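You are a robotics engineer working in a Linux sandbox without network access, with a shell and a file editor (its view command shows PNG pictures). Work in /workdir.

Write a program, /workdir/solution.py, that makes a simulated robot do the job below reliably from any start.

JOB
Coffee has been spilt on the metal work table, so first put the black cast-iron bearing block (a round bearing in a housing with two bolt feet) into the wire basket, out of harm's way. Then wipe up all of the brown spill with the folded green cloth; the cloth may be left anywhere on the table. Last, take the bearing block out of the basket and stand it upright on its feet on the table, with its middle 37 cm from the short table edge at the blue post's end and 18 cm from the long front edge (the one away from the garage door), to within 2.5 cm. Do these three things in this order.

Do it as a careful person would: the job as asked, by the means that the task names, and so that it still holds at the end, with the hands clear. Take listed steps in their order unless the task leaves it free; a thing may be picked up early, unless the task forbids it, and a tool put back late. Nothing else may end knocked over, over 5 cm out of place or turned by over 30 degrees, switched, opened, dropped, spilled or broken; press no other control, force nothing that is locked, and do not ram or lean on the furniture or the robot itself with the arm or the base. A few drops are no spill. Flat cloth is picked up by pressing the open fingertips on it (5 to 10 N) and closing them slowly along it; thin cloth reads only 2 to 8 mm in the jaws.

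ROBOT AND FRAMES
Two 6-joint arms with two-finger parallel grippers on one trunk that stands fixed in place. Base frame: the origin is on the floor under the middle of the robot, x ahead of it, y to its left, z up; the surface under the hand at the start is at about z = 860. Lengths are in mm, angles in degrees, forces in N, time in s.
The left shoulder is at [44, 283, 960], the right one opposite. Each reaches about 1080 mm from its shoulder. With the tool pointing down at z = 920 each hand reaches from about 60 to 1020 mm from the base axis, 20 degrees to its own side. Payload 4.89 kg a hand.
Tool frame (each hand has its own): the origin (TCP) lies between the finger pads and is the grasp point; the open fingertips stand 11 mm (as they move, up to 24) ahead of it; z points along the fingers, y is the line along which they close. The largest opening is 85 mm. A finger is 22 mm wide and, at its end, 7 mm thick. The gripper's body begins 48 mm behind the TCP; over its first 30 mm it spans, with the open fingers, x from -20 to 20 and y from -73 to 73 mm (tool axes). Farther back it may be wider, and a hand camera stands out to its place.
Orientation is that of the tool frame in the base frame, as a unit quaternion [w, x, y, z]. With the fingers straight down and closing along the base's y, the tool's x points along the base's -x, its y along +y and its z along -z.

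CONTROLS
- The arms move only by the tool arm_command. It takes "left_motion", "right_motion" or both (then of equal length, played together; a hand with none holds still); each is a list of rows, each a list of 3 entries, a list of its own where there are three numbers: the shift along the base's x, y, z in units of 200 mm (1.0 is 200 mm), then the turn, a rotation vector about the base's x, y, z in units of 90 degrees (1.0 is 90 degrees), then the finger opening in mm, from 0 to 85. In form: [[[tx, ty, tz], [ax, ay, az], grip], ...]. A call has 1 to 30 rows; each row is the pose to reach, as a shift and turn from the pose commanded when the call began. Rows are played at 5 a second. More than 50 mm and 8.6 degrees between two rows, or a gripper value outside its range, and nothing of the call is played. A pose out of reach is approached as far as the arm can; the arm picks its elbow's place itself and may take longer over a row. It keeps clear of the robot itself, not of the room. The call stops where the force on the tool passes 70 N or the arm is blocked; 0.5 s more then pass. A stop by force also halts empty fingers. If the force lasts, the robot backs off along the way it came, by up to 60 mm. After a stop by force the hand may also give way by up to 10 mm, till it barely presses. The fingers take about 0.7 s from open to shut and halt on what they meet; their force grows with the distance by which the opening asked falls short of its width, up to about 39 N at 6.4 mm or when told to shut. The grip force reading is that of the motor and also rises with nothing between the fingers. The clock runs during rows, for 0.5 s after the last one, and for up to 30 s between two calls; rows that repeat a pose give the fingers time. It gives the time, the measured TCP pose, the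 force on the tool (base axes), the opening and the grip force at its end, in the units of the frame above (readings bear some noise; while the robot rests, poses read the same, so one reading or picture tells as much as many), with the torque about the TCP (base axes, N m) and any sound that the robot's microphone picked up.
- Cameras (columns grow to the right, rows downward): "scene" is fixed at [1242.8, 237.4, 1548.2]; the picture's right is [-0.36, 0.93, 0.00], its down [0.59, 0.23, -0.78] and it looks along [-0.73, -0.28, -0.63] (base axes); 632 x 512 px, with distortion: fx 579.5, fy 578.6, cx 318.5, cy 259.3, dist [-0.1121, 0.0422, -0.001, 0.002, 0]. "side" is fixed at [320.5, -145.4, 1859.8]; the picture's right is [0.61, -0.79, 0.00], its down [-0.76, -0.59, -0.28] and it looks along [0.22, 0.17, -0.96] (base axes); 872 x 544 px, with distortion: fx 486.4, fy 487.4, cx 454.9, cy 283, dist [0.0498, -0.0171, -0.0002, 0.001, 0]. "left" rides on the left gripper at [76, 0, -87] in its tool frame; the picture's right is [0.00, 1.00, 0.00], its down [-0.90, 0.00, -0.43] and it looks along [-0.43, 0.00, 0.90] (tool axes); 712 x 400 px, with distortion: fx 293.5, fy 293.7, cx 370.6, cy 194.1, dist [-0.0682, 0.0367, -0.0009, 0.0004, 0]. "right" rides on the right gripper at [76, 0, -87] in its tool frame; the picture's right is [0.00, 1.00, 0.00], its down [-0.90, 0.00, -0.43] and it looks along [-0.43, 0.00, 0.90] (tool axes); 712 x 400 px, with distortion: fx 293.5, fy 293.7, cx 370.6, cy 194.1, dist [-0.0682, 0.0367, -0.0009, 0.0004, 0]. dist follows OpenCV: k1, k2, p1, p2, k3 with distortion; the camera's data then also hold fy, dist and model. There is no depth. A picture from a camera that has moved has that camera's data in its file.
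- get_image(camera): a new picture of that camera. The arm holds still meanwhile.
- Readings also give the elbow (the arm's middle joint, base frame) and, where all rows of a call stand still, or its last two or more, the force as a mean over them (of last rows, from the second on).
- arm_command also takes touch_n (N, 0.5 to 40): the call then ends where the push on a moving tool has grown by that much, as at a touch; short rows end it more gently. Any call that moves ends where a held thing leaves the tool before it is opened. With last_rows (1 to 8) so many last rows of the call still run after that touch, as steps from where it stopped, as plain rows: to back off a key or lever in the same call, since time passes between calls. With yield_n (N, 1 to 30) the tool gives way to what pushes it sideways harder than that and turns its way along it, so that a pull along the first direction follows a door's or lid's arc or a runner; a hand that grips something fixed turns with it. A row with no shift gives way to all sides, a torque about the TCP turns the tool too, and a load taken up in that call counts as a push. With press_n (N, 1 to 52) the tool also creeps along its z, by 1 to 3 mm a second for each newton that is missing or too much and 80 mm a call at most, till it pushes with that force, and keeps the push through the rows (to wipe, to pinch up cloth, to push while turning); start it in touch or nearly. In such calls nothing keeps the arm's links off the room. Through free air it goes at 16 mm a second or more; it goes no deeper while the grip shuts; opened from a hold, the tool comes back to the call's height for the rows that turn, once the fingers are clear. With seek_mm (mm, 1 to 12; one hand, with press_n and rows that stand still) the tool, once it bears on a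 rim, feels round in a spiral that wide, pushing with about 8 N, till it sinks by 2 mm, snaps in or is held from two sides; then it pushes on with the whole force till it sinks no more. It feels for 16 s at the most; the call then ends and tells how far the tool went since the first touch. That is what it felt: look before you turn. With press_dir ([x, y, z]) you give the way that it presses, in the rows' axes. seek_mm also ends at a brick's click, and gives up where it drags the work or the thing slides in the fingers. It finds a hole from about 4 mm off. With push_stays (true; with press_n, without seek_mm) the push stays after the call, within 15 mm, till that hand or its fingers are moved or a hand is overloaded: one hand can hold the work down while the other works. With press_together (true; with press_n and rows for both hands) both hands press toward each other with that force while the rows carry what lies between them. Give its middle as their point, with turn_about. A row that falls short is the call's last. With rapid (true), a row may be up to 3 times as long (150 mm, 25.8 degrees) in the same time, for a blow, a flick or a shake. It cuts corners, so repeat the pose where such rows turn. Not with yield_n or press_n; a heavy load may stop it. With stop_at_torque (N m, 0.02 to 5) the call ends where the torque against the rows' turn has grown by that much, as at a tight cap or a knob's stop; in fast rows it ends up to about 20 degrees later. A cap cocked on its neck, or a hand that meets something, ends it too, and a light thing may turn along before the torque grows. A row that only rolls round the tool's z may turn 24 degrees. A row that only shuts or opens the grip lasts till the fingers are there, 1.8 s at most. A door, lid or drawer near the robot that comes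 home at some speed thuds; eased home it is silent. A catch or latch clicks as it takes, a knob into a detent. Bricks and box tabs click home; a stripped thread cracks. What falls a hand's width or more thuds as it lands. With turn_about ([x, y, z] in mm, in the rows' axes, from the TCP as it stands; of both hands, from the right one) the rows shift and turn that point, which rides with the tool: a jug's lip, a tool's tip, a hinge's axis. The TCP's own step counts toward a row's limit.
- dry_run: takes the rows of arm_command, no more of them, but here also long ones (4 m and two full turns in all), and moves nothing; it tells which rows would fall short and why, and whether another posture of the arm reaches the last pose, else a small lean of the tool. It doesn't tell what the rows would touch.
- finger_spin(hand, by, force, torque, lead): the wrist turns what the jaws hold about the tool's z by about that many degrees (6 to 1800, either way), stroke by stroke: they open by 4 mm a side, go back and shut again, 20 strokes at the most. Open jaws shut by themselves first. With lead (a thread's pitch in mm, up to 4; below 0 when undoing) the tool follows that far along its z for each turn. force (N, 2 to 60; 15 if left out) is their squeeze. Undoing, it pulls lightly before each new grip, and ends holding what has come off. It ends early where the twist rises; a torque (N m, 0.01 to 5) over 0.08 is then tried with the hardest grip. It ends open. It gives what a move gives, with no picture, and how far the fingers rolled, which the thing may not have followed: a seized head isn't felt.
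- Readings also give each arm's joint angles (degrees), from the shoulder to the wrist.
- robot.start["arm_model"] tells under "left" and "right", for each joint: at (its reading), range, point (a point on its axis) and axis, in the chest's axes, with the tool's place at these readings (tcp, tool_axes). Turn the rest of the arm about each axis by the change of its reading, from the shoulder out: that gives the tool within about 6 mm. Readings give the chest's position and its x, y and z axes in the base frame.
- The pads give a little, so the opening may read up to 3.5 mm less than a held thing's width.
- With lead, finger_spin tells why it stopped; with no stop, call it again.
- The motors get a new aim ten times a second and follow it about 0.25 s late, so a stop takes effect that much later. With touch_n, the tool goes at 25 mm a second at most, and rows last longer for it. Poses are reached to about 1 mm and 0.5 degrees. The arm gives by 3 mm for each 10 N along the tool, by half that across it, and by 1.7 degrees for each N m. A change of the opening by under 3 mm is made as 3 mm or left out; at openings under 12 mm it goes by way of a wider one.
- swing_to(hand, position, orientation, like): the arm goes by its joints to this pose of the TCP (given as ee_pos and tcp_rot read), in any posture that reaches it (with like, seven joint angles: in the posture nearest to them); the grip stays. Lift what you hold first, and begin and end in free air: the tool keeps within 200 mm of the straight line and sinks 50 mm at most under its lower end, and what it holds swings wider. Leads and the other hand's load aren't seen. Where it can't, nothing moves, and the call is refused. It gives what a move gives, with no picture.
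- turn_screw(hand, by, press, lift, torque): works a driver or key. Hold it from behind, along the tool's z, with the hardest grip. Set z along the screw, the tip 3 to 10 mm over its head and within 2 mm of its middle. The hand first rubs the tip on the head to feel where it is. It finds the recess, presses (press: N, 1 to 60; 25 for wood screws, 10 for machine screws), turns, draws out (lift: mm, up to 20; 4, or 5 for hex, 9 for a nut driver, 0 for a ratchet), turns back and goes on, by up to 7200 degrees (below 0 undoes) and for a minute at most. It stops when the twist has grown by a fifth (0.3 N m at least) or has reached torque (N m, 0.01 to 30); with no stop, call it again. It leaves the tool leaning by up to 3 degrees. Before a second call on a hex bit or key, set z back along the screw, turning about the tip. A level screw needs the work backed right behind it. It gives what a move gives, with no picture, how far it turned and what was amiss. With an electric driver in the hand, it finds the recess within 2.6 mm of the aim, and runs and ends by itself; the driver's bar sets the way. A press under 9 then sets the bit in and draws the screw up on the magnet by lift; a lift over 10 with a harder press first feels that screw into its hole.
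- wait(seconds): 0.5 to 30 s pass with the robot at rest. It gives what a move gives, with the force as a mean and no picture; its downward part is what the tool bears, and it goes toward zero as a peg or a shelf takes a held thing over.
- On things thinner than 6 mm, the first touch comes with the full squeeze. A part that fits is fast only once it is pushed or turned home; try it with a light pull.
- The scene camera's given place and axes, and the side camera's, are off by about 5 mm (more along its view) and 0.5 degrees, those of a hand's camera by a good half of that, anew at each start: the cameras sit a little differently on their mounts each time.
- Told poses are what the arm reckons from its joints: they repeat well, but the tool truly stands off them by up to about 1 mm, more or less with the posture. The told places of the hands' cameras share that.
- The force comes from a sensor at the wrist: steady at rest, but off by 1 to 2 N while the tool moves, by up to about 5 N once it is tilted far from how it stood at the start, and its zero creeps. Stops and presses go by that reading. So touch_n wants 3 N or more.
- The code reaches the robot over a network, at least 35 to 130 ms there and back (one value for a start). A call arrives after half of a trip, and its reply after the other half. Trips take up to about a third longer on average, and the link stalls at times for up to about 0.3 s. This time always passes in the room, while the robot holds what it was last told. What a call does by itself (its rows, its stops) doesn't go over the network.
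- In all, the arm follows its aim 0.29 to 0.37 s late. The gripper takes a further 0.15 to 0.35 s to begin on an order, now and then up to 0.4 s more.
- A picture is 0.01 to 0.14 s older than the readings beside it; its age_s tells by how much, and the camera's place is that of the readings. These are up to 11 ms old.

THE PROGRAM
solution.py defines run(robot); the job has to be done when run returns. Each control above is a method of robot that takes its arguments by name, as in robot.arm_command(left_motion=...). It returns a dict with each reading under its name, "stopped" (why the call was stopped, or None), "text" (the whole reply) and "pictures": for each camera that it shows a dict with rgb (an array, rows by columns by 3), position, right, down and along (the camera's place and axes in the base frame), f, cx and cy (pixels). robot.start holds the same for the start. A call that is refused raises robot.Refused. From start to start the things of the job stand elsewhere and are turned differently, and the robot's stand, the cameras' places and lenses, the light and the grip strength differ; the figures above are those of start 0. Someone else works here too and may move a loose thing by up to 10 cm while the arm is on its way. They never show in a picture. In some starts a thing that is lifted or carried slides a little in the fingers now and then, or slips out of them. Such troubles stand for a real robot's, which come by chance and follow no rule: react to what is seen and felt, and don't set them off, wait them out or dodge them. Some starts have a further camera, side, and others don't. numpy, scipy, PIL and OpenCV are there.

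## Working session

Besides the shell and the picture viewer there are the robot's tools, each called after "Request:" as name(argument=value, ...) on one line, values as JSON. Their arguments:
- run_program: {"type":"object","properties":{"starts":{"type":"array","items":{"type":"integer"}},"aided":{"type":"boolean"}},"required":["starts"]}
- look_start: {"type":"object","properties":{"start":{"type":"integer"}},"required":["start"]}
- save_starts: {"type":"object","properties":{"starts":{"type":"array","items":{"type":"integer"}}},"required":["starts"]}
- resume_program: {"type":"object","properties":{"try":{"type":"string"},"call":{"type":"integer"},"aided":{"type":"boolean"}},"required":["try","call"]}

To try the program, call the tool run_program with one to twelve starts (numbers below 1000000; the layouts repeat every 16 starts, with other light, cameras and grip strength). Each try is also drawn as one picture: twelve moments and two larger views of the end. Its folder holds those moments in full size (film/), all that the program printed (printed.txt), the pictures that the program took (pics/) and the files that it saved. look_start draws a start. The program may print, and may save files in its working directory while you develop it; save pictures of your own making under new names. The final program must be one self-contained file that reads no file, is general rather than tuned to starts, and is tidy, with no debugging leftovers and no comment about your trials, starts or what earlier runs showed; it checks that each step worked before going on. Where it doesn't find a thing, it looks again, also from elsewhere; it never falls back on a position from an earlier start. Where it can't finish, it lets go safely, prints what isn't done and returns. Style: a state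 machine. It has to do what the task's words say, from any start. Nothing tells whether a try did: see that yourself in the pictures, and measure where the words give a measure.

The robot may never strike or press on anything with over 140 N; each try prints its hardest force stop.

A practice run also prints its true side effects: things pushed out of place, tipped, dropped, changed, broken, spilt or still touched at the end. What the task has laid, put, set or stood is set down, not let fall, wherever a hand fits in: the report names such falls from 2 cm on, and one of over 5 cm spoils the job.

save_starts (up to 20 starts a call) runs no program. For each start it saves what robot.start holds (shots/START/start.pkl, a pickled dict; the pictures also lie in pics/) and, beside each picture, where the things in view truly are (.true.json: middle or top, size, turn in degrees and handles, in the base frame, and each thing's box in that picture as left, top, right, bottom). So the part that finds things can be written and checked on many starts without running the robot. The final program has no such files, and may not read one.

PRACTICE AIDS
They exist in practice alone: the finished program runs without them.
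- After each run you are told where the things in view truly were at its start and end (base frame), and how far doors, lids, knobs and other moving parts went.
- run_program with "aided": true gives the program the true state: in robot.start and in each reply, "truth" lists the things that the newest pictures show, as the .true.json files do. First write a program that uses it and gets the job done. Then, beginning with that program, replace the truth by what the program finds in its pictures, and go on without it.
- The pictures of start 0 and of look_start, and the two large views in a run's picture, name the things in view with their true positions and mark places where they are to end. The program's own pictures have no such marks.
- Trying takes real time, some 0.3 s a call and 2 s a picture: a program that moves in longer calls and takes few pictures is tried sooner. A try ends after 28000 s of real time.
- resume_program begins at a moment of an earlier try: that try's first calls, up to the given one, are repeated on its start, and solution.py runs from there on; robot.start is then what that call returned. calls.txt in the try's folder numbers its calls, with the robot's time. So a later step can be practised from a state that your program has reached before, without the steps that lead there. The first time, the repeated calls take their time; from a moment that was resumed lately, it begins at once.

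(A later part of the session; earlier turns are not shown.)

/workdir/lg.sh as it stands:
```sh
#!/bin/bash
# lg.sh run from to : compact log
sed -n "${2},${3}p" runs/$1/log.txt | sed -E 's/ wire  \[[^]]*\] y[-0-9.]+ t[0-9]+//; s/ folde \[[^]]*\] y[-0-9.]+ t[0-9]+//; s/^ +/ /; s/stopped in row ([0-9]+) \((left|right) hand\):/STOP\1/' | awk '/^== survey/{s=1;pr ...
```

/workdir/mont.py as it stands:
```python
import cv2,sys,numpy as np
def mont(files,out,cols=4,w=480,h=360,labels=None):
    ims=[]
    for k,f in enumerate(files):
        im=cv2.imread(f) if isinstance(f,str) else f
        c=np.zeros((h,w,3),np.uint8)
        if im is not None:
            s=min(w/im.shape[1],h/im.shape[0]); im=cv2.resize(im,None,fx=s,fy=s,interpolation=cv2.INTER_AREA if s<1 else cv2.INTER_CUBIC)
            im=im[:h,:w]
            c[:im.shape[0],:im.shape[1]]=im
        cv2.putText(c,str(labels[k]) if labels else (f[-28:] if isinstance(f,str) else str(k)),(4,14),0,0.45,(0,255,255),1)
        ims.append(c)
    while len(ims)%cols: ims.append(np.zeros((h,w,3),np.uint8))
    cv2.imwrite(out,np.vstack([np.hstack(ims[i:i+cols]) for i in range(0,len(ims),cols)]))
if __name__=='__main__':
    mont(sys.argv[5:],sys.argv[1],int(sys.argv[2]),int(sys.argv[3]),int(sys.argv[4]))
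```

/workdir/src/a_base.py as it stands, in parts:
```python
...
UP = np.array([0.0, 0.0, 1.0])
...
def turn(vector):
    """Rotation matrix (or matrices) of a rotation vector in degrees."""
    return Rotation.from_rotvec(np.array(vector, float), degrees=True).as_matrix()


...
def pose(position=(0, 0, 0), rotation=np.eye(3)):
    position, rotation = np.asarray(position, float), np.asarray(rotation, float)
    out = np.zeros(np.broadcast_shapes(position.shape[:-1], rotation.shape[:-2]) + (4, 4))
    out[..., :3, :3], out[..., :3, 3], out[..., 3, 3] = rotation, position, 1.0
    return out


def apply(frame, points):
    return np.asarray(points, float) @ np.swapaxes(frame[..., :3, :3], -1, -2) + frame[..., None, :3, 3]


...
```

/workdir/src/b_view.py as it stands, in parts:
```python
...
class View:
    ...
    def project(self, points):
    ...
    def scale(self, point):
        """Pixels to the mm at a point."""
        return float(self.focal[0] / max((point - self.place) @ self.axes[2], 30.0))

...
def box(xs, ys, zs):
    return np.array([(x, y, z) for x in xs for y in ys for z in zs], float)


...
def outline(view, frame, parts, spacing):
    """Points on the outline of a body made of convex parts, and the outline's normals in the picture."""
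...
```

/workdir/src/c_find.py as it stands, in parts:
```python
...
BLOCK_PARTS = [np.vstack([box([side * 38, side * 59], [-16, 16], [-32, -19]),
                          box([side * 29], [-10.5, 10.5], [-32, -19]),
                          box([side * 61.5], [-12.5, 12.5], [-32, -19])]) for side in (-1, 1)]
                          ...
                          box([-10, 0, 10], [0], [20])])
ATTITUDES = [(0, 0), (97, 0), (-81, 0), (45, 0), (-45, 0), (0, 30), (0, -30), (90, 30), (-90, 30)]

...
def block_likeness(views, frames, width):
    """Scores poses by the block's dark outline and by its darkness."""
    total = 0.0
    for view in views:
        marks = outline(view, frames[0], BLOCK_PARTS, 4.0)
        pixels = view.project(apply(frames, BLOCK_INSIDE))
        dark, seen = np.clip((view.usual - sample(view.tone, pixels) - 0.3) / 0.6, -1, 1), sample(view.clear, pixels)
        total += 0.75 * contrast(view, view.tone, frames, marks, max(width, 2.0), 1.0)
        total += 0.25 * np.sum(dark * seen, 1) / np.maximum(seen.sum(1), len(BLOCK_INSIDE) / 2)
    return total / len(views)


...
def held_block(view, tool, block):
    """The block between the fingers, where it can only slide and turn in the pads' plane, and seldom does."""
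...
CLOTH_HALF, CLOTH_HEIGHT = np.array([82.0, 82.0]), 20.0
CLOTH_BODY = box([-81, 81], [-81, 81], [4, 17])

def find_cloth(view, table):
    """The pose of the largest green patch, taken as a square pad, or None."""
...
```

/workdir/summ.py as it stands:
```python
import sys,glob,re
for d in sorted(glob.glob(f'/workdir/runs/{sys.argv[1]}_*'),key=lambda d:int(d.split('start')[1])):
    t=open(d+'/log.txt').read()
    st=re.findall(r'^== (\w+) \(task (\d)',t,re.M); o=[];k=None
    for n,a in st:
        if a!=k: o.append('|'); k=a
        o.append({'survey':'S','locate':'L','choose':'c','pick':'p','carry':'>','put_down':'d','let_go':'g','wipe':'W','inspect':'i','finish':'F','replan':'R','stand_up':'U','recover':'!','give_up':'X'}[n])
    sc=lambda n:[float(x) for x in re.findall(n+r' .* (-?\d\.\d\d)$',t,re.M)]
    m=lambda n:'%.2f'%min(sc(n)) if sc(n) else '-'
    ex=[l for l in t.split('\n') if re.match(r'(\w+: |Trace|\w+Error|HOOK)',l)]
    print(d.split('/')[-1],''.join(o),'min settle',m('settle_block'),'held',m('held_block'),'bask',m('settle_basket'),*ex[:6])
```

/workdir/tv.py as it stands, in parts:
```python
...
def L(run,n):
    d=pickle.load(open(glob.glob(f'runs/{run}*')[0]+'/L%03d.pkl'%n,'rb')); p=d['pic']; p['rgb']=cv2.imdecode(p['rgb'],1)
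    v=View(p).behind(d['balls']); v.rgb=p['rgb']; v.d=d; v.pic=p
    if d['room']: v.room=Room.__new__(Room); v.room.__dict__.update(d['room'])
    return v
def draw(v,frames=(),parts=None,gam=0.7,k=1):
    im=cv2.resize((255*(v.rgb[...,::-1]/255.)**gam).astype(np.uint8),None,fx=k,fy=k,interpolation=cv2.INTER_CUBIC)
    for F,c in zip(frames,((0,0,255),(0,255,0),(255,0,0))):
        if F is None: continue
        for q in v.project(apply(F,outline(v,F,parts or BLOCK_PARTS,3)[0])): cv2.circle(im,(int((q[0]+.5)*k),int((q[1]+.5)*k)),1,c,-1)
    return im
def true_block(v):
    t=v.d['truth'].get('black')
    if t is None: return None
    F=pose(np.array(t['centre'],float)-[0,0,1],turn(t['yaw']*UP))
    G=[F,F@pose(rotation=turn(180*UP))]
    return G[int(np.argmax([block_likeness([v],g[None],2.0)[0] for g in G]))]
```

Request:
run_program(starts=[0,5,6,34,42,43,44,45], aided=true)

```text
start 0: the program ran to its end; ended at 609 s after 221 calls; force stops 0; side effects: none; picture: runs/012_start0/film.png
truly, at the start (base frame, mm): black pillow block bearing middle [873.0, 13.0, 893.0], turned -90.0 degrees; wire parts basket top [549.0, -279.0, 874.0], turned -167.0 degrees; folded cleaning cloth middle [631.0, 254.0, 870.0], turned 94.0 degrees; table front strip top [575.0, -420.0, 860.0], turned -90.0 degrees; wire parts basket middle [549.0, -279.0, 960.0], turned -167.0 degrees; split coupling cover middle [860.0, 276.0, 892.0], turned -90.0 degrees; dark v-belt sheave middle [855.0, 152.0, 872.0], turned -90.0 degrees
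truly, at the end (base frame, mm): black pillow block bearing middle [553.0, -278.0, 907.0], turned -138.0 degrees; wire parts basket top [549.0, -279.0, 874.0], turned -167.0 degrees; folded cleaning cloth middle [622.0, 29.0, 870.0], turned 93.0 degrees; table front strip top [575.0, -420.0, 860.0], turned -90.0 degrees
truly, parts that move: bearing inner ring turns from 0 (shut) to 360 (open) degrees: 0 at the start, -0.7 to 40.6 on the way, 23.3 at the end; long puller jaw turns from -4 (shut) to 45 (open) degrees: -0 at the start, -0 to -0 on the way, -0 at the end; short puller jaw turns from -4 (shut) to 45 (open) degrees: -0 at the start, -0 to -0 on the way, -0 at the end; puller forcing screw turns from 0 (shut) to 6912 (open) degrees: 1440 at the start, 1440 to 1440 on the way, 1440 at the end; puller screw point slides from 0 (shut) to 24 (open) mm: 5 at the start, 5 to 5 on the way, 5 at the end
Not done: stand the bearing block on its spot

start 5: the program ran to its end; ended at 619 s after 214 calls; force stops 0; side effects: none; picture: runs/012_start5/film.png
truly, at the start (base frame, mm): black pillow block bearing middle [804.0, 53.0, 893.0], turned -90.0 degrees; wire parts basket top [520.0, -210.0, 874.0], turned 0.0 degrees; folded cleaning cloth middle [463.0, 286.0, 870.0], turned -179.0 degrees; table front strip top [525.0, -370.0, 860.0], turned -90.0 degrees; wire parts basket middle [520.0, -210.0, 960.0], turned 0.0 degrees; dark v-belt sheave middle [804.0, 202.0, 872.0], turned -90.0 degrees; split coupling cover middle [810.0, 326.0, 892.0], turned -90.0 degrees; bearing inner ring middle [802.0, 53.0, 892.0], turned to 0.0 degrees (shut 0.0, open 360.0); polished stepped shaft middle [872.0, 177.0, 873.0], turned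 -90.0 degrees
truly, at the end (base frame, mm): black pillow block bearing middle [527.0, -210.0, 907.0], turned -151.0 degrees; wire parts basket top [520.0, -210.0, 874.0], turned 0.0 degrees; folded cleaning cloth middle [672.0, 58.0, 870.0], turned -175.0 degrees; table front strip top [525.0, -370.0, 860.0], turned -90.0 degrees
truly, parts that move: bearing inner ring turns from 0 (shut) to 360 (open) degrees: 0 at the start, -0.3 to 0 on the way, -0.3 at the end; long puller jaw turns from -4 (shut) to 45 (open) degrees: -0 at the start, -0 to -0 on the way, -0 at the end; short puller jaw turns from -4 (shut) to 45 (open) degrees: -0 at the start, -0 to -0 on the way, -0 at the end; puller forcing screw turns from 0 (shut) to 6912 (open) degrees: 1440 at the start, 1440 to 1440 on the way, 1440 at the end; puller screw point slides from 0 (shut) to 24 (open) mm: 5 at the start, 5 to 5 on the way, 5 at the end
Not done: stand the bearing block on its spot

start 6: the program ran to its end; ended at 210 s after 103 calls; force stops 0; side effects: none; picture: runs/012_start6/film.png
truly, at the start (base frame, mm): black pillow block bearing middle [923.0, 13.0, 893.0], turned -90.0 degrees; wire parts basket top [590.0, -239.0, 868.0], turned 94.0 degrees; folded cleaning cloth middle [715.0, 227.0, 870.0], turned -16.0 degrees; table front strip top [625.0, -420.0, 860.0], turned -90.0 degrees; wire parts basket middle [586.0, -239.0, 954.0], turned 94.0 degrees
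truly, at the end (base frame, mm): black pillow block bearing middle [671.0, -7.0, 893.0], turned -131.0 degrees; wire parts basket top [590.0, -239.0, 868.0], turned 94.0 degrees; folded cleaning cloth middle [663.0, 238.0, 870.0], turned -16.0 degrees; table front strip top [625.0, -420.0, 860.0], turned -90.0 degrees
truly, parts that move: bearing inner ring turns from 0 (shut) to 360 (open) degrees: 0 at the start, -11.2 to 0.1 on the way, -11.2 at the end; long puller jaw turns from -4 (shut) to 45 (open) degrees: -0 at the start, -0 to -0 on the way, -0 at the end; short puller jaw turns from -4 (shut) to 45 (open) degrees: -0 at the start, -0 to -0 on the way, -0 at the end; puller forcing screw turns from 0 (shut) to 6912 (open) degrees: 1440 at the start, 1440 to 1440 on the way, 1440 at the end; puller screw point slides from 0 (shut) to 24 (open) mm: 5 at the start, 5 to 5 on the way, 5 at the end
Done.

start 34: the program ran to its end; ended at 259 s after 122 calls; force stops 0; side effects: none; picture: runs/012_start34/film.png
truly, at the start (base frame, mm): black pillow block bearing middle [923.0, 63.0, 893.0], turned -90.0 degrees; wire parts basket top [620.0, -210.0, 874.0], turned 0.0 degrees; folded cleaning cloth middle [665.0, 301.0, 870.0], turned -14.0 degrees; table front strip top [625.0, -370.0, 860.0], turned -90.0 degrees; wire parts basket middle [620.0, -210.0, 960.0], turned 0.0 degrees
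truly, at the end (base frame, mm): black pillow block bearing middle [672.0, 46.0, 893.0], turned -74.0 degrees; wire parts basket top [620.0, -210.0, 874.0], turned 0.0 degrees; folded cleaning cloth middle [668.0, 296.0, 870.0], turned -14.0 degrees; table front strip top [625.0, -370.0, 860.0], turned -90.0 degrees
truly, parts that move: bearing inner ring turns from 0 (shut) to 360 (open) degrees: 0 at the start, -1 to 0 on the way, -1 at the end; long puller jaw turns from -4 (shut) to 45 (open) degrees: -0 at the start, -0 to -0 on the way, -0 at the end; short puller jaw turns from -4 (shut) to 45 (open) degrees: -0 at the start, -0 to -0 on the way, -0 at the end; puller forcing screw turns from 0 (shut) to 6912 (open) degrees: 1440 at the start, 1440 to 1440 on the way, 1440 at the end; puller screw point slides from 0 (shut) to 24 (open) mm: 5 at the start, 5 to 5 on the way, 5 at the end
Done.

start 42: the program ran to its end; ended at 312 s after 139 calls; force stops 0; side effects: none; picture: runs/012_start42/film.png
truly, at the start (base frame, mm): black pillow block bearing middle [870.0, 30.0, 893.0], turned -90.0 degrees; wire parts basket top [552.0, -259.0, 874.0], turned 172.0 degrees; folded cleaning cloth middle [613.0, 234.0, 870.0], turned -59.0 degrees; table front strip top [575.0, -420.0, 860.0], turned -90.0 degrees; wire parts basket middle [552.0, -259.0, 960.0], turned 172.0 degrees; split coupling cover middle [860.0, 276.0, 892.0], turned -90.0 degrees; dark v-belt sheave middle [855.0, 152.0, 872.0], turned -90.0 degrees; polished stepped shaft middle [922.0, 126.0, 873.0], turned -90.0 degrees; bearing inner ring middle [868.0, 30.0, 892.0], turned to 0.0 degrees (shut 0.0, open 360.0); long puller jaw middle [978.0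, 135.0, 868.0], turned to -0.0 degrees (shut -4.0, open 45.0)
truly, at the end (base frame, mm): black pillow block bearing middle [621.0, -2.0, 893.0], turned -83.0 degrees; wire parts basket top [552.0, -259.0, 874.0], turned 172.0 degrees; folded cleaning cloth middle [614.0, 251.0, 870.0], turned -60.0 degrees; table front strip top [575.0, -420.0, 860.0], turned -90.0 degrees
truly, parts that move: bearing inner ring turns from 0 (shut) to 360 (open) degrees: 0 at the start, -2.4 to 0 on the way, -2.4 at the end; long puller jaw turns from -4 (shut) to 45 (open) degrees: -0 at the start, -0 to -0 on the way, -0 at the end; short puller jaw turns from -4 (shut) to 45 (open) degrees: -0 at the start, -0 to -0 on the way, -0 at the end; puller forcing screw turns from 0 (shut) to 6912 (open) degrees: 1440 at the start, 1440 to 1440 on the way, 1440 at the end; puller screw point slides from 0 (shut) to 24 (open) mm: 5 at the start, 5 to 5 on the way, 5 at the end; black valve button slides from 0 (shut) to 4 (open) mm: -0 at the start, -0 to -0 on the way, -0 at the end
Done.

start 43: the program ran to its end; ended at 206 s after 106 calls; force stops 0; side effects: none; picture: runs/012_start43/film.png
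truly, at the start (base frame, mm): black pillow block bearing middle [873.0, 13.0, 893.0], turned -90.0 degrees; wire parts basket top [536.0, -246.0, 874.0], turned 13.0 degrees; folded cleaning cloth middle [653.0, 267.0, 870.0], turned -84.0 degrees; table front strip top [575.0, -420.0, 860.0], turned -90.0 degrees; wire parts basket middle [536.0, -246.0, 960.0], turned 13.0 degrees; split coupling cover middle [860.0, 276.0, 892.0], turned -90.0 degrees; dark v-belt sheave middle [855.0, 152.0, 872.0], turned -90.0 degrees
truly, at the end (base frame, mm): black pillow block bearing middle [624.0, -4.0, 893.0], turned -152.0 degrees; wire parts basket top [536.0, -246.0, 874.0], turned 13.0 degrees; folded cleaning cloth middle [611.0, 251.0, 870.0], turned -84.0 degrees; table front strip top [575.0, -420.0, 860.0], turned -90.0 degrees
truly, parts that move: bearing inner ring turns from 0 (shut) to 360 (open) degrees: 0 at the start, -3.4 to 0.1 on the way, -1.6 at the end; long puller jaw turns from -4 (shut) to 45 (open) degrees: -0 at the start, -0 to -0 on the way, -0 at the end; short puller jaw turns from -4 (shut) to 45 (open) degrees: -0 at the start, -0 to -0 on the way, -0 at the end; puller forcing screw turns from 0 (shut) to 6912 (open) degrees: 1440 at the start, 1440 to 1440 on the way, 1440 at the end; puller screw point slides from 0 (shut) to 24 (open) mm: 5 at the start, 5 to 5 on the way, 5 at the end
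Done.

start 44: the program ran to its end; ended at 181 s after 102 calls; force stops 0; side effects: none; picture: runs/012_start44/film.png
truly, at the start (base frame, mm): black pillow block bearing middle [854.0, 20.0, 893.0], turned -90.0 degrees; wire parts basket top [568.0, -272.0, 874.0], turned -178.0 degrees; folded cleaning cloth middle [621.0, 226.0, 870.0], turned -141.0 degrees; table front strip top [575.0, -420.0, 860.0], turned -90.0 degrees; wire parts basket middle [568.0, -272.0, 960.0], turned -178.0 degrees; split coupling cover middle [860.0, 276.0, 892.0], turned -90.0 degrees; dark v-belt sheave middle [855.0, 152.0, 872.0], turned -90.0 degrees; polished stepped shaft middle [922.0, 126.0, 873.0], turned -90.0 degrees; bearing inner ring middle [852.0, 20.0, 892.0], turned to 0.0 degrees (shut 0.0, open 360.0); steel spur gear middle [775.0, -555.0, 874.0], turned -90.0 degrees; long puller jaw middle [978.0, 135.0, 868.0], turned to -0.0 degrees (shut -4.0, open 45.0); short puller jaw middle [999.0, 103.0, 868.0], turned to -0.0 degrees (shut -4.0, open 45.0); two-jaw gear puller middle [1016.0, 133.0, 871.0], turned -146.0 degrees; set-screw shaft collar middle [750.0, -630.0, 867.0], turned -90.0 degrees; scrubbing brush middle [865.0, -565.0, 877.0], turned -8.0 degrees; puller forcing screw middle [1057.0, 161.0, 868.0], turned to 1440.0 degrees (shut 0.0, open 6912.0)
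truly, at the end (base frame, mm): black pillow block bearing middle [619.0, -3.0, 893.0], turned -74.0 degrees; wire parts basket top [568.0, -272.0, 874.0], turned -178.0 degrees; folded cleaning cloth middle [602.0, 239.0, 870.0], turned -141.0 degrees; table front strip top [575.0, -420.0, 860.0], turned -90.0 degrees
truly, parts that move: bearing inner ring turns from 0 (shut) to 360 (open) degrees: 0 at the start, -1.1 to 0.1 on the way, -0.8 at the end; long puller jaw turns from -4 (shut) to 45 (open) degrees: -0 at the start, -0 to -0 on the way, -0 at the end; short puller jaw turns from -4 (shut) to 45 (open) degrees: -0 at the start, -0 to -0 on the way, -0 at the end; puller forcing screw turns from 0 (shut) to 6912 (open) degrees: 1440 at the start, 1440 to 1440 on the way, 1440 at the end; puller screw point slides from 0 (shut) to 24 (open) mm: 5 at the start, 5 to 5 on the way, 5 at the end
Done.

start 45: the program ran to its end; ended at 183 s after 96 calls; force stops 0; side effects: none; picture: runs/012_start45/film.png
truly, at the start (base frame, mm): black pillow block bearing middle [823.0, 13.0, 893.0], turned -90.0 degrees; wire parts basket top [508.0, -275.0, 874.0], turned -174.0 degrees; folded cleaning cloth middle [577.0, 273.0, 870.0], turned 166.0 degrees; table front strip top [525.0, -420.0, 860.0], turned -90.0 degrees; wire parts basket middle [508.0, -275.0, 960.0], turned -174.0 degrees; split coupling cover middle [810.0, 276.0, 892.0], turned -90.0 degrees; dark v-belt sheave middle [805.0, 152.0, 872.0], turned -90.0 degrees; bearing inner ring middle [821.0, 13.0, 892.0], turned to 0.0 degrees (shut 0.0, open 360.0); polished stepped shaft middle [872.0, 126.0, 873.0], turned -90.0 degrees
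truly, at the end (base frame, mm): black pillow block bearing middle [575.0, -5.0, 893.0], turned -160.0 degrees; wire parts basket top [508.0, -275.0, 874.0], turned -174.0 degrees; folded cleaning cloth middle [559.0, 243.0, 870.0], turned 166.0 degrees; table front strip top [525.0, -420.0, 860.0], turned -90.0 degrees
truly, parts that move: bearing inner ring turns from 0 (shut) to 360 (open) degrees: 0 at the start, -8.5 to 0.7 on the way, -8.5 at the end; long puller jaw turns from -4 (shut) to 45 (open) degrees: -0 at the start, -0 to -0 on the way, -0 at the end; short puller jaw turns from -4 (shut) to 45 (open) degrees: -0 at the start, -0 to -0 on the way, -0 at the end; puller forcing screw turns from 0 (shut) to 6912 (open) degrees: 1440 at the start, 1440 to 1440 on the way, 1440 at the end; puller screw point slides from 0 (shut) to 24 (open) mm: 5 at the start, 5 to 5 on the way, 5 at the end
Done.
```

```bash
cd /workdir && python3 summ.py 012; n=$(grep -n "== wipe" runs/012_start0/log.txt | head -1 | cut -d: -f1); ./lg.sh 012_start0 $n 1000 | grep -v "search_block" | head -90
```

```text
012_start0 |SLcp>R>R>dgSLcp>dgc|Wi|Lc!SLc!SSLc!SLc!SSLc!SLc!SX min settle 0.73 held 0.64 bask - choose: found no way to move the block choose: found no way to move the block choose: found no way to move the block choose: found no way to move the block choose: found no way to move the block choose: found no way to move the block
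012_start5 |SLcp>dgc|Wi|Lc!SLc!SLc!SLc!SLc!SLc!SLc!SLc!SLc!SLc!X min settle 0.74 held 0.65 bask - choose: found no way to move the block choose: found no way to move the block choose: found no way to move the block choose: found no way to move the block choose: found no way to move the block choose: found no way to move the block
012_start6 |SLcp>dgc|W!SWi|Lcp>dgcF min settle 0.64 held 0.56 bask - wipe: the left hand was stopped: stopped in row 4 (left hand): the held thing left the tool; the commanded pose is now the measured one
012_start34 |SLc!SLcp>dgc|W!SWi|Lcp>dgcF min settle 0.69 held 0.69 bask - choose: found no way to move the block wipe: the left hand was stopped: stopped in row 4 (left hand): the held thing left the tool; the commanded pose is now the measured one
012_start42 |SLcp>dgSL!SLcp>dgc|Wi|Lcp>dgcF min settle 0.67 held 0.60 bask - locate: no place to look from
012_start43 |SLcp>dgc|W!SWi|Lcp>dgcF min settle 0.65 held 0.54 bask - wipe: the left hand was stopped: stopped in row 3 (left hand): the held thing left the tool; the commanded pose is now the measured one
012_start44 |SLcp>dgc|Wi|Lcp>dgcF min settle 0.71 held 0.60 bask -
012_start45 |SLcp>dgc|Wi|Lcp>dgcF min settle 0.65 held 0.64 bask -
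== wipe (task 1)
 t185.7 l n21 [ 630  250 1041] yaw -0 err 1.0 w 48.1 f [-0.2, 0.0, 0.3]   
 t188.4 l n6 [ 630  250 1041] yaw -0 err 0.1 w 85.0 f [-0.2, -0.3, 0.0]   
 look 34 left black [553, -278, 907] y-138.0 t0
 t190.6 l n6 [630 251 951] yaw 0 err 0.4 w 85.0 f [-0.1, 0.2, 0.8]   
 look 35 left black [553, -278, 907] y-138.0 t0
 t192.8 l n5 [630 247 902] yaw -0 err 1.1 w 85.0 f [-0.3, 0.0, 0.7]   
 t195.1 l n8 [630 248 889] yaw 0 err 7.8 w 85.0 f [0.2, 0.4, 0.4] {'touch_n': 5} STOP8 the force  
 t202.1 l n30 [628  63 883] yaw 0 err 5.8 w 85.0 f [-5.0, 2.1, 11.7] {'press_n': 11}  
 t204.1 l n26 [623  23 885] yaw -0 err 226.5 w 85.0 f [-1.5, 0.0, 3.8] {'press_n': 11} STOP7 the held t 
 t206.1 l n6 [ 623   23 1034] yaw -0 err 1.6 w 85.0 f [-0.1, 0.4, -0.6]   
== inspect (task 1)
 t208.3 l n6 [ 590   78 1154] yaw 0 err 0.6 w 85.0 f [0.0, -0.5, -0.5]   
 look 36 left black [553, -278, 907] y-138.0 t0
 look 37 right black [553, -278, 907] y-138.0 t0
 table [442. 364.] spot [622.  -6.] cloth [620  27 860] yaw 4 tilt 0 roll 0 spill 0 
== locate (task 2)
 t213.2 l n12 [ 461 -278 1108] yaw 0 err 1.1 w 85.0 f [0.2, 1.1, 0.3]   
 t214.9 l n4 [ 478 -279 1040] yaw -0 err 0.3 w 85.0 f [0.0, 0.9, 0.4]   
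 look 38 left black [553, -278, 907] y-138.0 t0
 t218.2 l n4 [ 461 -278 1108] yaw 0 err 0.6 w 85.0 f [0.3, 0.7, -0.7]   
 t223.0 l n19 [ 490  370 1292] yaw -80 err 0.6 w 85.0 f [-0.9, 0.2, 0.6]   
 t226.5 r n13 [ 537 -439 1310] yaw -0 err 0.2 w 85.0 f [-0.3, -0.2, -0.3]   
 t231.5 r n21 [ 624 -222 1106] yaw -140 err 0.2 w 85.0 f [-0.8, 0.0, 0.0]   
 t233.2 r n4 [ 610 -233 1038] yaw -140 err 1.1 w 85.0 f [-0.5, 0.7, 0.6]   
 look 39 right black [553, -278, 907] y-138.0 t0
== choose (task 2)
choose: found no way to move the block
== recover (task 2)
== survey (task 2)
 find_basket [ 551 -279  858] yaw 103 tilt 0 roll -0 0.80
 table [442. 364.] spot [622.  -6.] cloth [622  29 860] yaw 3 tilt 0 roll 0 spill 0 
== locate (task 2)
 t278.9 l n15 [ 490  370 1292] yaw -80 err 0.4 w 85.0 f [-0.6, 0.6, 0.5]   
 t282.1 r n11 [ 486 -305 1039] yaw 20 err 0.8 w 85.0 f [0.9, -0.4, 0.2]   
 look 44 right black [553, -278, 907] y-138.0 t0
 t285.5 r n4 [ 470 -310 1107] yaw 20 err 0.7 w 85.0 f [0.7, -0.3, 0.2]   
 t291.2 r n24 [ 610 -232 1130] yaw -140 err 0.3 w 85.0 f [-0.2, 0.1, 0.4]   
 t293.0 r n5 [ 610 -232 1039] yaw -140 err 0.6 w 85.0 f [-0.7, 0.6, 1.0]   
 look 45 right black [553, -278, 907] y-138.0 t0
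== choose (task 2)
choose: found no way to move the block
== recover (task 2)
== survey (task 2)
 find_basket [ 849 -106  861] yaw -3 tilt 5 roll -2 0.38
 table [442. 364.] spot [622.  -6.] cloth [622  29 860] yaw 3 tilt 0 roll 0 spill 0 
== survey (task 2)
 find_basket [ 550 -281  858] yaw 103 tilt 0 roll 0 0.77
 table [442. 364.] spot [622.  -6.] cloth [620  28 860] yaw 4 tilt 0 roll 0 spill 0 
== locate (task 2)
 t360.5 l n15 [ 490  370 1292] yaw -80 err 0.6 w 85.0 f [-0.4, 0.3, 0.6]   
 t363.6 r n11 [ 485 -304 1039] yaw 20 err 0.2 w 85.0 f [0.4, 0.0, 0.1]   
 look 54 right black [553, -278, 907] y-138.0 t0
 t367.2 r n5 [ 485 -304 1130] yaw 20 err 0.2 w 85.0 f [1.0, -0.2, -0.3]   
 t372.8 r n24 [ 610 -232 1130] yaw -140 err 0.5 w 85.0 f [-0.8, 0.3, 0.3]   
 t374.8 r n5 [ 610 -232 1040] yaw -140 err 0.2 w 85.0 f [-0.5, 1.1, 0.1]   
 look 55 right black [553, -278, 907] y-138.0 t0
== choose (task 2)
choose: found no way to move the block
== recover (task 2)
== survey (task 2)
 find_basket [ 551 -279  858] yaw 103 tilt 0 roll -0 0.80
 table [442. 364.] spot [622.  -6.] cloth [622  29 860] yaw 3 tilt 0 roll 0 spill 0 
== locate (task 2)
 t419.9 l n15 [ 490  370 1292] yaw -80 err 0.2 w 85.0 f [-0.5, 0.4, 0.1]   
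 t423.0 r n11 [ 486 -304 1040] yaw 20 err 0.5 w 85.0 f [0.8, -0.4, 0.4]   
 look 60 right black [553, -278, 907] y-138.0 t0
 t426.3 r n4 [ 470 -310 1107] yaw 20 err 0.4 w 85.0 f [1.1, 0.0, -0.1]   
 t431.9 r n24 [ 610 -232 1130] yaw -140 err 0.2 w 85.0 f [-0.6, 0.3, 0.1]   
 t433.8 r n5 [ 610 -232 1040] yaw -140 err 0.3 w 85.0 f [-0.7, 0.6, 0.3]   
 look 61 right black [553, -278, 907] y-138.0 t0
== choose (task 2)
choose: found no way to move the block
== recover (task 2)
== survey (task 2)
 find_basket [ 846 -106  866] yaw -2 tilt 2 roll -2 0.35
 table [442. 364.] spot [622.  -6.] cloth [622  29 860] yaw 3 tilt 0 roll 0 spill 0 
== survey (task 2)
 find_basket [ 550 -281  859] yaw 103 tilt 0 roll 0 0.77
 table [442. 364.] spot [622.  -6.] cloth [620  27 860] yaw 3 tilt 0 roll 0 spill 0 
== locate (task 2)
 t501.1 l n15 [ 490  370 1290] yaw -80 err 1.1 w 85.0 f [-0.4, -0.3, 0.8]   
 t504.2 r n11 [ 484 -305 1038] yaw 20 err 1.0 w 85.0 f [1.0, -0.1, 0.2]   
 look 70 right black [553, -278, 907] y-138.0 t0
 t507.7 r n5 [ 484 -304 1130] yaw 20 err 0.3 w 85.0 f [0.9, 0.0, -0.3]   
 t513.3 r n24 [ 612 -232 1130] yaw -140 err 1.0 w 85.0 f [-0.6, 0.6, 0.5]   
 t515.1 r n5 [ 610 -232 1040] yaw -140 err 0.7 w 85.0 f [-1.1, 0.4, 0.7]   
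 look 71 right black [553, -278, 907] y-138.0 t0
== choose (task 2)
choose: found no way to move the block
```

```bash
cd /workdir && ./lg.sh 012_start42 1 125 | cut -c1-200 | sed -n '9,100p'
```

```text
 search_block [ 777 -115  918] yaw 90 tilt 0 roll 0 0.23
 search_block [838 152 905] yaw -163 tilt 92 roll 56 0.42
 t48.4 l n11 [ 857  100 1027] yaw -80 err 0.7 w 85.0 f [-0.2, -0.2, -0.7]   
 look 5 left black [870, 30, 893] y-90.0 t0
 search_block [869  29 893] yaw 90 tilt 0 roll 0 0.78
== choose (task 0)
 way right (868,19,907|96) (736,5,921|141) (662,-177,988|126) (576,-213,988|156) (560,-211,921|156)
== pick (task 0)
 t57.2 l n16 [ 489  370 1291] yaw -80 err 0.3 w 85.0 f [-0.7, 0.1, -1.8]   
 t61.2 r n16 [ 866 -157 1112] yaw 90 err 0.6 w 85.0 f [-0.8, 0.5, -0.8]   
 t63.1 r n6 [865 -61 998] yaw 90 err 0.6 w 85.0 f [-0.6, 0.6, -0.5]   
 t65.7 r n6 [865 -61 998] yaw 90 err 0.2 w 48.3 f [-0.5, 0.6, -0.7]   
 look 6 right black [870, 30, 893] y-90.0 t0
 settle_block [872  33 893] yaw 88 tilt 3 roll 3 0.67
 t68.0 r n7 [869  -7 941] yaw 89 err 0.4 w 48.1 f [-0.6, 0.3, -0.8]   
 look 7 right black [870, 30, 893] y-90.0 t0
 settle_block [872  33 892] yaw 88 tilt 1 roll 1 0.69
 t71.1 r n11 [867  28 899] yaw 88 err 0.4 w 48.1 f [-0.6, 0.5, -0.9] {'touch_n': 6}  
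 t73.6 r n6 [867  28 899] yaw 88 err 0.1 w 31.3 f [-0.6, 1.1, -0.6]   
== carry (task 0)
 t75.2 r n4 [865  13 913] yaw 97 err 0.9 w 31.3 f [-1.0, 0.9, -7.5]   
 look 8 right black [869, 16, 907] y-83.0 t1
 held_block [869  22 905] yaw 97 tilt 2 roll 1 0.80
 look 9 left black [869, 16, 907] y-83.0 t1
 t78.5 r n11 [738  -1 927] yaw 142 err 0.1 w 31.3 f [-0.6, 1.3, -6.5]   
 look 10 right black [739, 4, 922] y-38.0 t0
 held_block [736   7 917] yaw 142 tilt 7 roll -0 0.82
 look 11 left black [739, 4, 922] y-38.0 t0
 t82.0 r n12 [ 662 -184  994] yaw 127 err 0.2 w 31.3 f [-1.0, 1.2, -6.8]   
 look 12 right black [663, -180, 989] y-53.0 t0
 held_block [ 661 -176  984] yaw 127 tilt 6 roll 0 0.83
 look 13 left black [663, -180, 989] y-53.0 t0
 t84.7 r n8 [ 579 -219  994] yaw 157 err 0.5 w 31.3 f [-0.6, 1.1, -6.3]   
 look 14 right black [578, -215, 989] y-23.0 t0
 held_block [ 574 -212  983] yaw 157 tilt 6 roll -0 0.73
 t86.8 r n6 [ 563 -217  927] yaw 157 err 0.4 w 31.3 f [-0.7, 1.1, -5.9]   
 look 15 right black [562, -213, 921] y-22.0 t0
 held_block [ 558 -210  915] yaw 157 tilt 6 roll 0 0.60
== put_down (task 0)
 t89.4 r n8 [ 563 -217  912] yaw 157 err 0.9 w 31.3 f [-1.4, 1.3, -4.1] {'touch_n': 4}  
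== let_go (task 0)
 t91.7 r n6 [ 563 -217  912] yaw 157 err 0.1 w 48.1 f [-0.7, 1.0, 0.0]   
 t94.2 r n9 [ 640 -250 1012] yaw 157 err 0.5 w 48.1 f [-1.0, 1.2, -0.4]   
 look 16 right black [563, -213, 907] y-22.0 t0
 settle_block [ 563 -211  907] yaw 156 tilt 2 roll 2 0.70
== survey (task 0)
 find_basket [ 553 -259  859] yaw 82 tilt 0 roll -0 0.73
 table [442. 364.] spot [622.  -6.] cloth [613 229 860] yaw 30 tilt 0 roll 0 spill 1457 [603.  51. 860.]
== locate (task 0)
 t133.0 l n12 [ 869  296 1066] yaw 0 err 1.5 w 85.0 f [-0.5, -0.1, 0.4]   
 look 21 left black [1125, 272, 888] y-90.0 t0
 search_block [878 145 882] yaw 90 tilt 108 roll -72 0.46
 search_block [864 262 922] yaw 70 tilt 36 roll -11 0.37
 search_block [1086  255  901] yaw -49 tilt 83 roll 66 0.47
 search_block [923 482 917] yaw -124 tilt 28 roll -3 0.32
locate: no place to look from
== recover (task 0)
== survey (task 0)
 find_basket [ 554 -260  860] yaw 82 tilt 1 roll -0 0.80
 table [442. 364.] spot [622.  -6.] cloth [615 233 860] yaw 30 tilt 0 roll 0 spill 1362 [605.  50. 860.]
```

```bash
cd /workdir && ./lg.sh 012_start0 1 175 | grep -v "search_block\|right black" | sed -n '9,100p'; n=$(grep -n "== wipe" runs/012_start5/log.txt | head -1 | cut -d: -f1); ./lg.sh 012_start5 $n 1000 | head -14
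```

```text
== choose (task 0)
 way left (877,8,907|-92) (808,25,907|-122) (714,4,907|-122) (670,-88,907|-92) (653,-157,988|-92) (558,-245,988|-152) (549,-279,921|-137)
== pick (task 0)
 t55.7 l n6 [ 866   99 1001] yaw -89 err 0.5 w 85.0 f [-0.7, -0.2, 0.7]   
 t58.4 l n6 [ 866   98 1002] yaw -89 err 0.6 w 48.5 f [-0.7, -0.4, 1.1]   
 look 6 left black [873, 13, 893] y-90.0 t0
 settle_block [873  13 894] yaw 92 tilt 2 roll -1 0.81
 t60.8 l n7 [868  54 941] yaw -88 err 0.7 w 48.5 f [-0.4, 0.1, 1.3]   
 look 7 left black [873, 13, 893] y-90.0 t0
 settle_block [874  12 893] yaw 91 tilt 1 roll 1 0.80
 t64.3 l n12 [869  17 899] yaw -89 err 0.4 w 48.5 f [-0.8, 0.5, 1.1] {'touch_n': 6}  
 t66.9 l n6 [869  16 899] yaw -89 err 0.9 w 31.2 f [-0.9, -1.0, 2.6]   
== carry (task 0)
 t68.4 l n3 [874  14 913] yaw -92 err 0.3 w 31.2 f [-0.6, 0.8, 2.0]   
 t69.9 l n3 [870  17 906] yaw -89 err 6.7 w 31.2 f [1.8, 1.2, 13.9]   
 look 8 left black [874, 14, 893] y-90.0 t0
 held_block [875  12 893] yaw 91 tilt 2 roll -0 0.70
== replan (task 0)
 way left (877,8,907|-91) (858,20,907|-91)
== carry (task 0)
 t72.6 l n3 [871  12 909] yaw -92 err 10.5 w 31.2 f [-0.8, 0.3, 0.2]   
 t75.0 l n3 [870  17 908] yaw -89 err 2.5 w 31.2 f [-0.6, 0.0, 0.5]   
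 look 9 left black [874, 14, 896] y-89.0 t1
 held_block [875  13 896] yaw 91 tilt 2 roll 0 0.72
== replan (task 0)
 way left (877,8,907|-91) (858,20,907|-91)
== carry (task 0)
 t78.7 l n3 [873  13 920] yaw -92 err 0.8 w 31.2 f [-1.0, 0.0, -5.5]   
 look 10 left black [877, 10, 908] y-92.0 t1
 held_block [878   8 907] yaw 88 tilt 1 roll 0 0.74
 t80.6 l n4 [853  24 920] yaw -92 err 0.8 w 31.2 f [-0.3, -0.5, -5.3]   
 look 11 left black [857, 22, 907] y-92.0 t2
 held_block [858  20 907] yaw 88 tilt 0 roll -0 0.78
== put_down (task 0)
 t82.2 l n3 [853  25 911] yaw -92 err 0.6 w 31.2 f [-0.8, 0.1, -4.9]   
 t84.2 l n10 [854  24 906] yaw -92 err 12.9 w 31.2 f [-0.8, 0.6, -3.3] {'touch_n': 4} STOP6 the force  
== let_go (task 0)
 t86.8 l n6 [854  24 906] yaw -92 err 0.2 w 48.1 f [-0.9, 0.2, 1.1]   
 t89.4 l n9 [ 856  104 1009] yaw -92 err 0.7 w 48.1 f [-0.7, -0.5, 0.4]   
 look 12 left black [858, 21, 893] y-92.0 t0
 settle_block [857  20 894] yaw 88 tilt 2 roll -1 0.73
== survey (task 0)
 find_basket [ 550 -281  858] yaw 103 tilt 0 roll 0 0.86
 table [442. 364.] spot [622.  -6.] cloth [629 250 860] yaw 4 tilt 0 roll 0 spill 1552 [603.  49. 860.]
== locate (task 0)
 t130.0 l n11 [ 787   19 1026] yaw 0 err 0.4 w 85.0 f [-0.1, 0.4, 0.2]   
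 look 17 left black [858, 21, 893] y-92.0 t0
 t136.4 l n13 [ 848   91 1028] yaw -80 err 0.4 w 85.0 f [-0.7, -0.3, 0.3]   
 look 18 left black [858, 21, 893] y-92.0 t0
== choose (task 0)
 way left (859,18,907|-92) (762,12,907|-122) (715,2,907|-122) (667,-73,907|-92) (653,-159,988|-92) (558,-245,988|-152) (549,-280,921|-137)
== pick (task 0)
 t142.9 l n6 [ 856  107 1001] yaw -91 err 0.4 w 85.0 f [-1.3, -0.4, 1.1]   
 t145.6 l n6 [ 856  107 1001] yaw -91 err 0.1 w 48.1 f [-1.3, -0.3, 1.1]   
 look 19 left black [858, 21, 893] y-92.0 t0
 settle_block [858  20 895] yaw 89 tilt 2 roll -0 0.79
 t148.0 l n7 [854  62 941] yaw -91 err 0.7 w 48.1 f [-0.5, 0.3, 1.4]   
 look 20 left black [858, 21, 893] y-92.0 t0
 settle_block [859  19 893] yaw 90 tilt 1 roll -0 0.79
 t151.5 l n12 [855  24 899] yaw -90 err 0.6 w 48.1 f [-0.6, 0.3, 1.2] {'touch_n': 6}  
 t153.9 l n6 [855  25 899] yaw -90 err 0.1 w 31.2 f [-1.2, 0.3, 1.1]   
== carry (task 0)
 t155.3 l n3 [856  24 913] yaw -92 err 0.4 w 31.2 f [-0.7, 0.0, -6.0]   
 look 21 left black [859, 20, 907] y-93.0 t0
 held_block [859  18 906] yaw 88 tilt 1 roll -0 0.72
 t158.2 l n8 [762  19 913] yaw -122 err 0.6 w 31.2 f [-0.6, -0.4, -5.4]   
 look 23 left black [763, 14, 907] y-123.0 t1
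 held_block [762  13 906] yaw 58 tilt 1 roll 0 0.83
 t160.5 l n5 [715  10 913] yaw -122 err 0.5 w 31.2 f [-0.6, -0.4, -5.2]   
 look 25 left black [716, 4, 907] y-123.0 t1
 held_block [715   3 907] yaw 58 tilt 1 roll -0 0.87
 t163.4 l n8 [663 -69 913] yaw -92 err 0.2 w 31.2 f [-0.7, 0.6, -5.6]   
 look 27 left black [668, -73, 907] y-93.0 t0
 held_block [667 -74 907] yaw 88 tilt 0 roll -0 0.81
 t166.3 l n8 [ 650 -154  993] yaw -92 err 0.7 w 31.2 f [-0.5, 0.3, -5.8]   
 look 29 left black [654, -157, 983] y-93.0 t3
 held_block [ 653 -159  983] yaw 88 tilt 2 roll -0 0.86
 t170.4 l n13 [ 561 -240  994] yaw -152 err 0.6 w 31.2 f [-0.4, -0.7, -5.8]   
 look 31 left black [561, -245, 984] y-153.0 t3
 held_block [ 559 -246  984] yaw 28 tilt 1 roll 0 0.84
 t172.9 l n6 [ 550 -273  927] yaw -137 err 0.8 w 31.2 f [-0.7, -0.5, -5.1]   
 look 32 left black [552, -277, 914] y-138.0 t4
 held_block [ 551 -278  913] yaw 43 tilt 0 roll -0 0.64
== put_down (task 0)
 t175.1 l n11 [ 551 -274  920] yaw -137 err 14.9 w 31.2 f [-1.3, -0.1, -1.6] {'touch_n': 4} STOP6 the force  
== let_go (task 0)
 t177.7 l n6 [ 551 -274  920] yaw -137 err 0.0 w 48.1 f [-1.1, -0.5, 0.8]   
 t180.3 l n9 [ 611 -217 1020] yaw -138 err 1.1 w 48.1 f [-1.2, -1.1, 0.2]   
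 look 33 left black [553, -278, 907] y-138.0 t0
 settle_block [ 550 -279  906] yaw 39 tilt 3 roll 3 0.77
== choose (task 0)
== wipe (task 1)
== wipe (task 1)
 t97.7 l n19 [ 650  105 1190] yaw -29 err 0.5 w 48.0 f [0.5, 0.1, 0.8]   
 t100.3 l n10 [ 467  280 1041] yaw -0 err 0.6 w 48.0 f [0.6, 0.2, 0.4]   
 t102.8 l n6 [ 467  279 1041] yaw 0 err 0.2 w 85.0 f [0.5, -0.5, 0.5]   
 look 23 left black [527, -210, 907] y-151.0 t0
 t104.8 l n6 [464 283 951] yaw -0 err 1.1 w 84.8 f [0.2, -0.3, 0.1]   
 look 24 left black [527, -210, 907] y-151.0 t0
 t106.5 l n5 [452 285 904] yaw -0 err 1.5 w 84.8 f [0.9, -0.3, 0.4]   
 t108.7 l n8 [452 286 888] yaw -0 err 7.2 w 85.0 f [0.5, -0.4, 1.5] {'touch_n': 5} STOP8 the force  
 t115.6 l n30 [564 122 869] yaw 0 err 19.3 w 85.0 f [-7.4, 1.7, 12.5] {'press_n': 11}  
 t117.0 l n27 [573 116 870] yaw 0 err 179.6 w 85.0 f [1.1, -0.2, 5.4] {'press_n': 11} STOP5 the held t 
 t118.9 l n6 [ 572  116 1019] yaw 0 err 2.1 w 85.0 f [0.3, -0.1, 0.0]   
== inspect (task 1)
 t121.0 l n6 [ 540  125 1154] yaw -0 err 0.4 w 85.0 f [0.9, -0.8, 0.1]   
```

```bash
cd /workdir && n=$(grep -n "== wipe" runs/012_start5/log.txt | head -1 | cut -d: -f1); sed -n "$n,+18p" runs/012_start5/log.txt | grep look; cat > t1.py <<'E'
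exec(open('tv.py').read())
ims=[];lab=[]
for r,n in (('012_start5',23),('012_start5',24),('012_start5',25),('012_start42',10),('012_start42',12),('012_start42',14)):
    v=L(r,n)
    if r.endswith('42'):
        T=true_block(v); T[2,3]+=1; F,s=held_block(v,v.d['tool'],v.d['block']); ims.append(draw(v,[T,F]))
    else: ims.append(draw(v,[find_cloth(v,v.room.table)],[CLOTH_BODY]))
    lab.append('%s %d'%(r,n))
mont(ims,'v/a.png',2,712,400,lab)
E
python3 t1.py
```

```text
   look 23 left black [527, -210, 907] y-151.0 t0 folde [463, 286, 870] y-179.0 t0
   look 24 left black [527, -210, 907] y-151.0 t0 folde [463, 286, 870] y-179.0 t0
   look 25 left black [527, -210, 907] y-151.0 t0 wire  [520, -210, 960] y0.0 t0 folde [672, 58, 870] y-175.0 t0
   look 26 right black [527, -210, 907] y-151.0 t0 wire  [520, -210, 960] y0.0 t0 folde [672, 58, 870] y-175.0 t0
```

View /workdir/v/a.png

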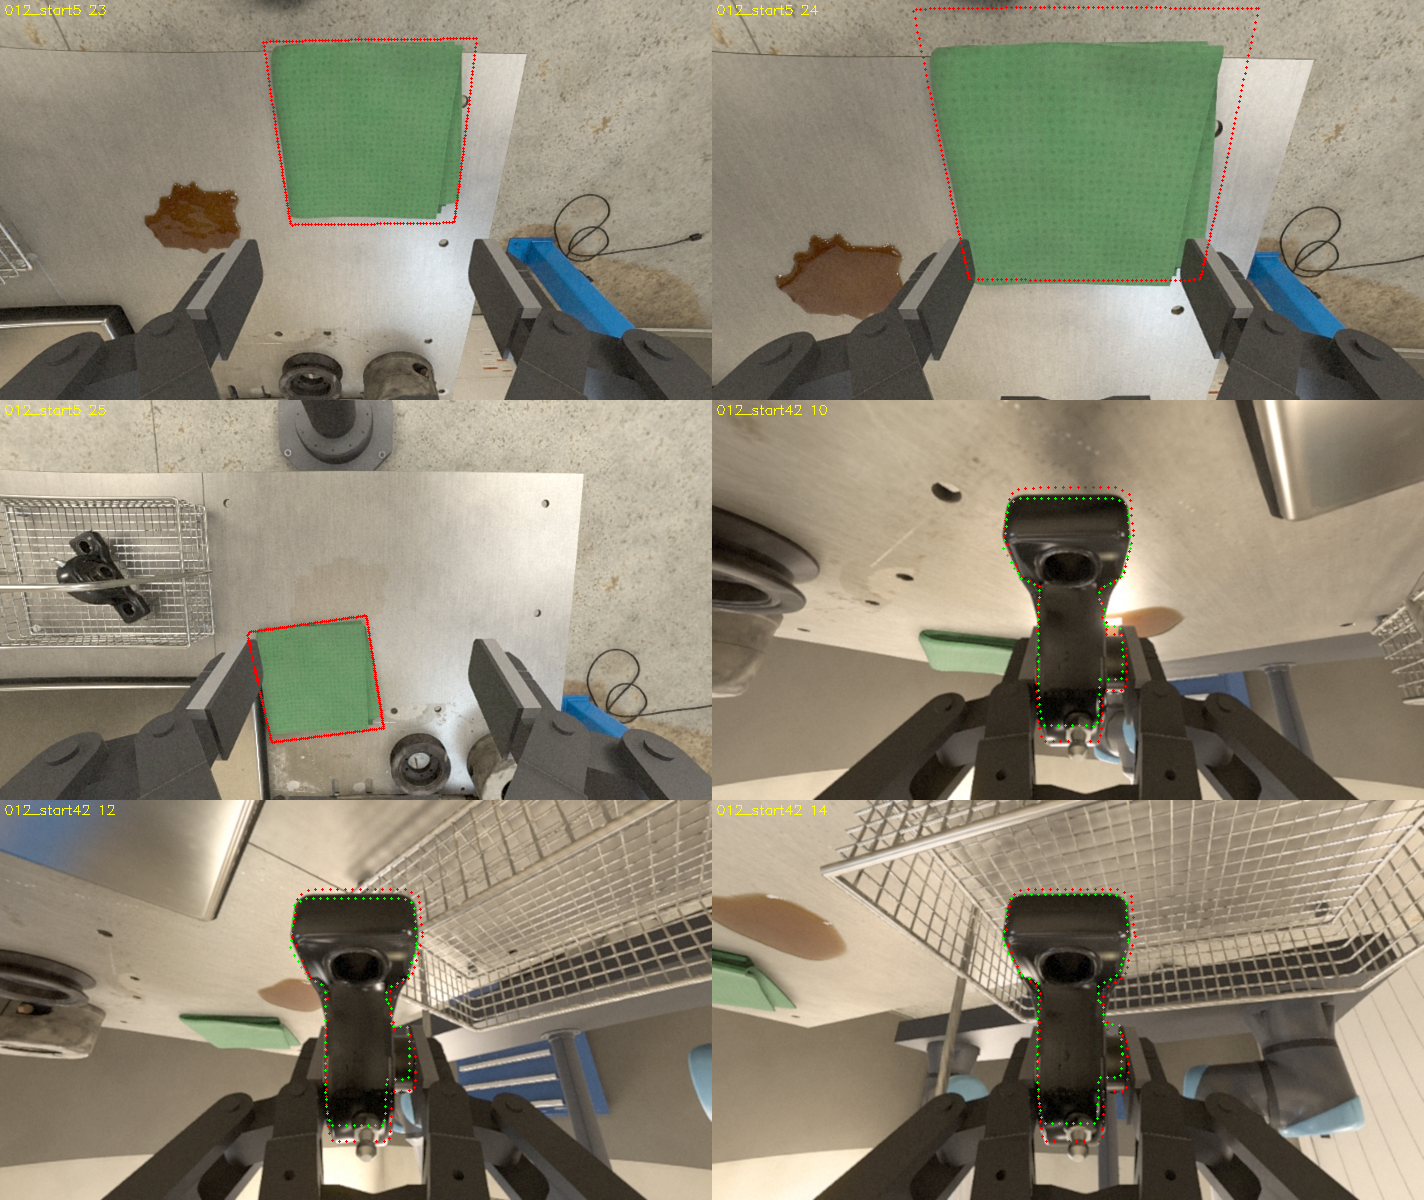

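```bash
cd /workdir && python3 - <<'E'
p='src/c_find.py'; s=open(p).read()
s=s.replace('''ATTITUDES = [''','''NIPPLE = np.array([[-24.0, 0.0, 24.0]])
ATTITUDES = [''')
s=s.replace('''    """Scores poses by the block's dark outline and by its darkness."""
    total = 0.0
    for view in views:
        marks = outline(view, frames[0], BLOCK_PARTS, 4.0)
''','''    """Scores poses by the block's darkness and by its dark outline, away from the bright grease nipple."""
    total = 0.0
    for view in views:
        points, normals = outline(view, frames[0], BLOCK_PARTS, 4.0)
        nipple = apply(frames[0], NIPPLE)
        apart = np.linalg.norm(view.project(apply(frames[0], points)) - view.project(nipple), axis=1)
        dull = apart > 12 * view.scale(nipple[0])
        marks = points[dull], normals[dull]
''')
s=s.replace("CLOTH_BODY = box([-81, 81], [-81, 81], [4, 17])","CLOTH_BODY = box([-77, 77], [-77, 77], [3, 17])")
open(p,'w').write(s)
E
cat > t1.py <<'E'
exec(open('tv.py').read())
ims=[];lab=[]
for r,n in (('012_start42',4),('012_start42',5),('012_start42',7),('012_start42',10),('012_start42',16),('012_start44',8)):
    v=L(r,n); T=true_block(v); T[2,3]+=1
    if r.endswith('44') or n in (7,10,16): T=T if (T[:3,0]@v.d['block'][:3,0])>0 else T@pose(rotation=turn(180*UP))
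    k=2 if n>=8 and n!=16 else 4
    im=draw(v,[T],k=k,gam=.55); p=apply(T,NIPPLE); q=v.project(p)[0]
    cv2.circle(im,tuple(int((a+.5)*k) for a in q),int(12*v.scale(p[0])*k),(255,0,0),1)
    c=(v.project(T[:3,3])*k).astype(int); y0=int(np.clip(c[1]-300,0,400*k-560)); ims.append(im[y0:y0+560,max(c[0]-250,0):max(c[0]-250,0)+500]); lab.append('%s %d'%(r,n))
mont(ims,'v/a.png',3,500,560,lab)
E
python3 t1.py
```

```text
(no output)
```

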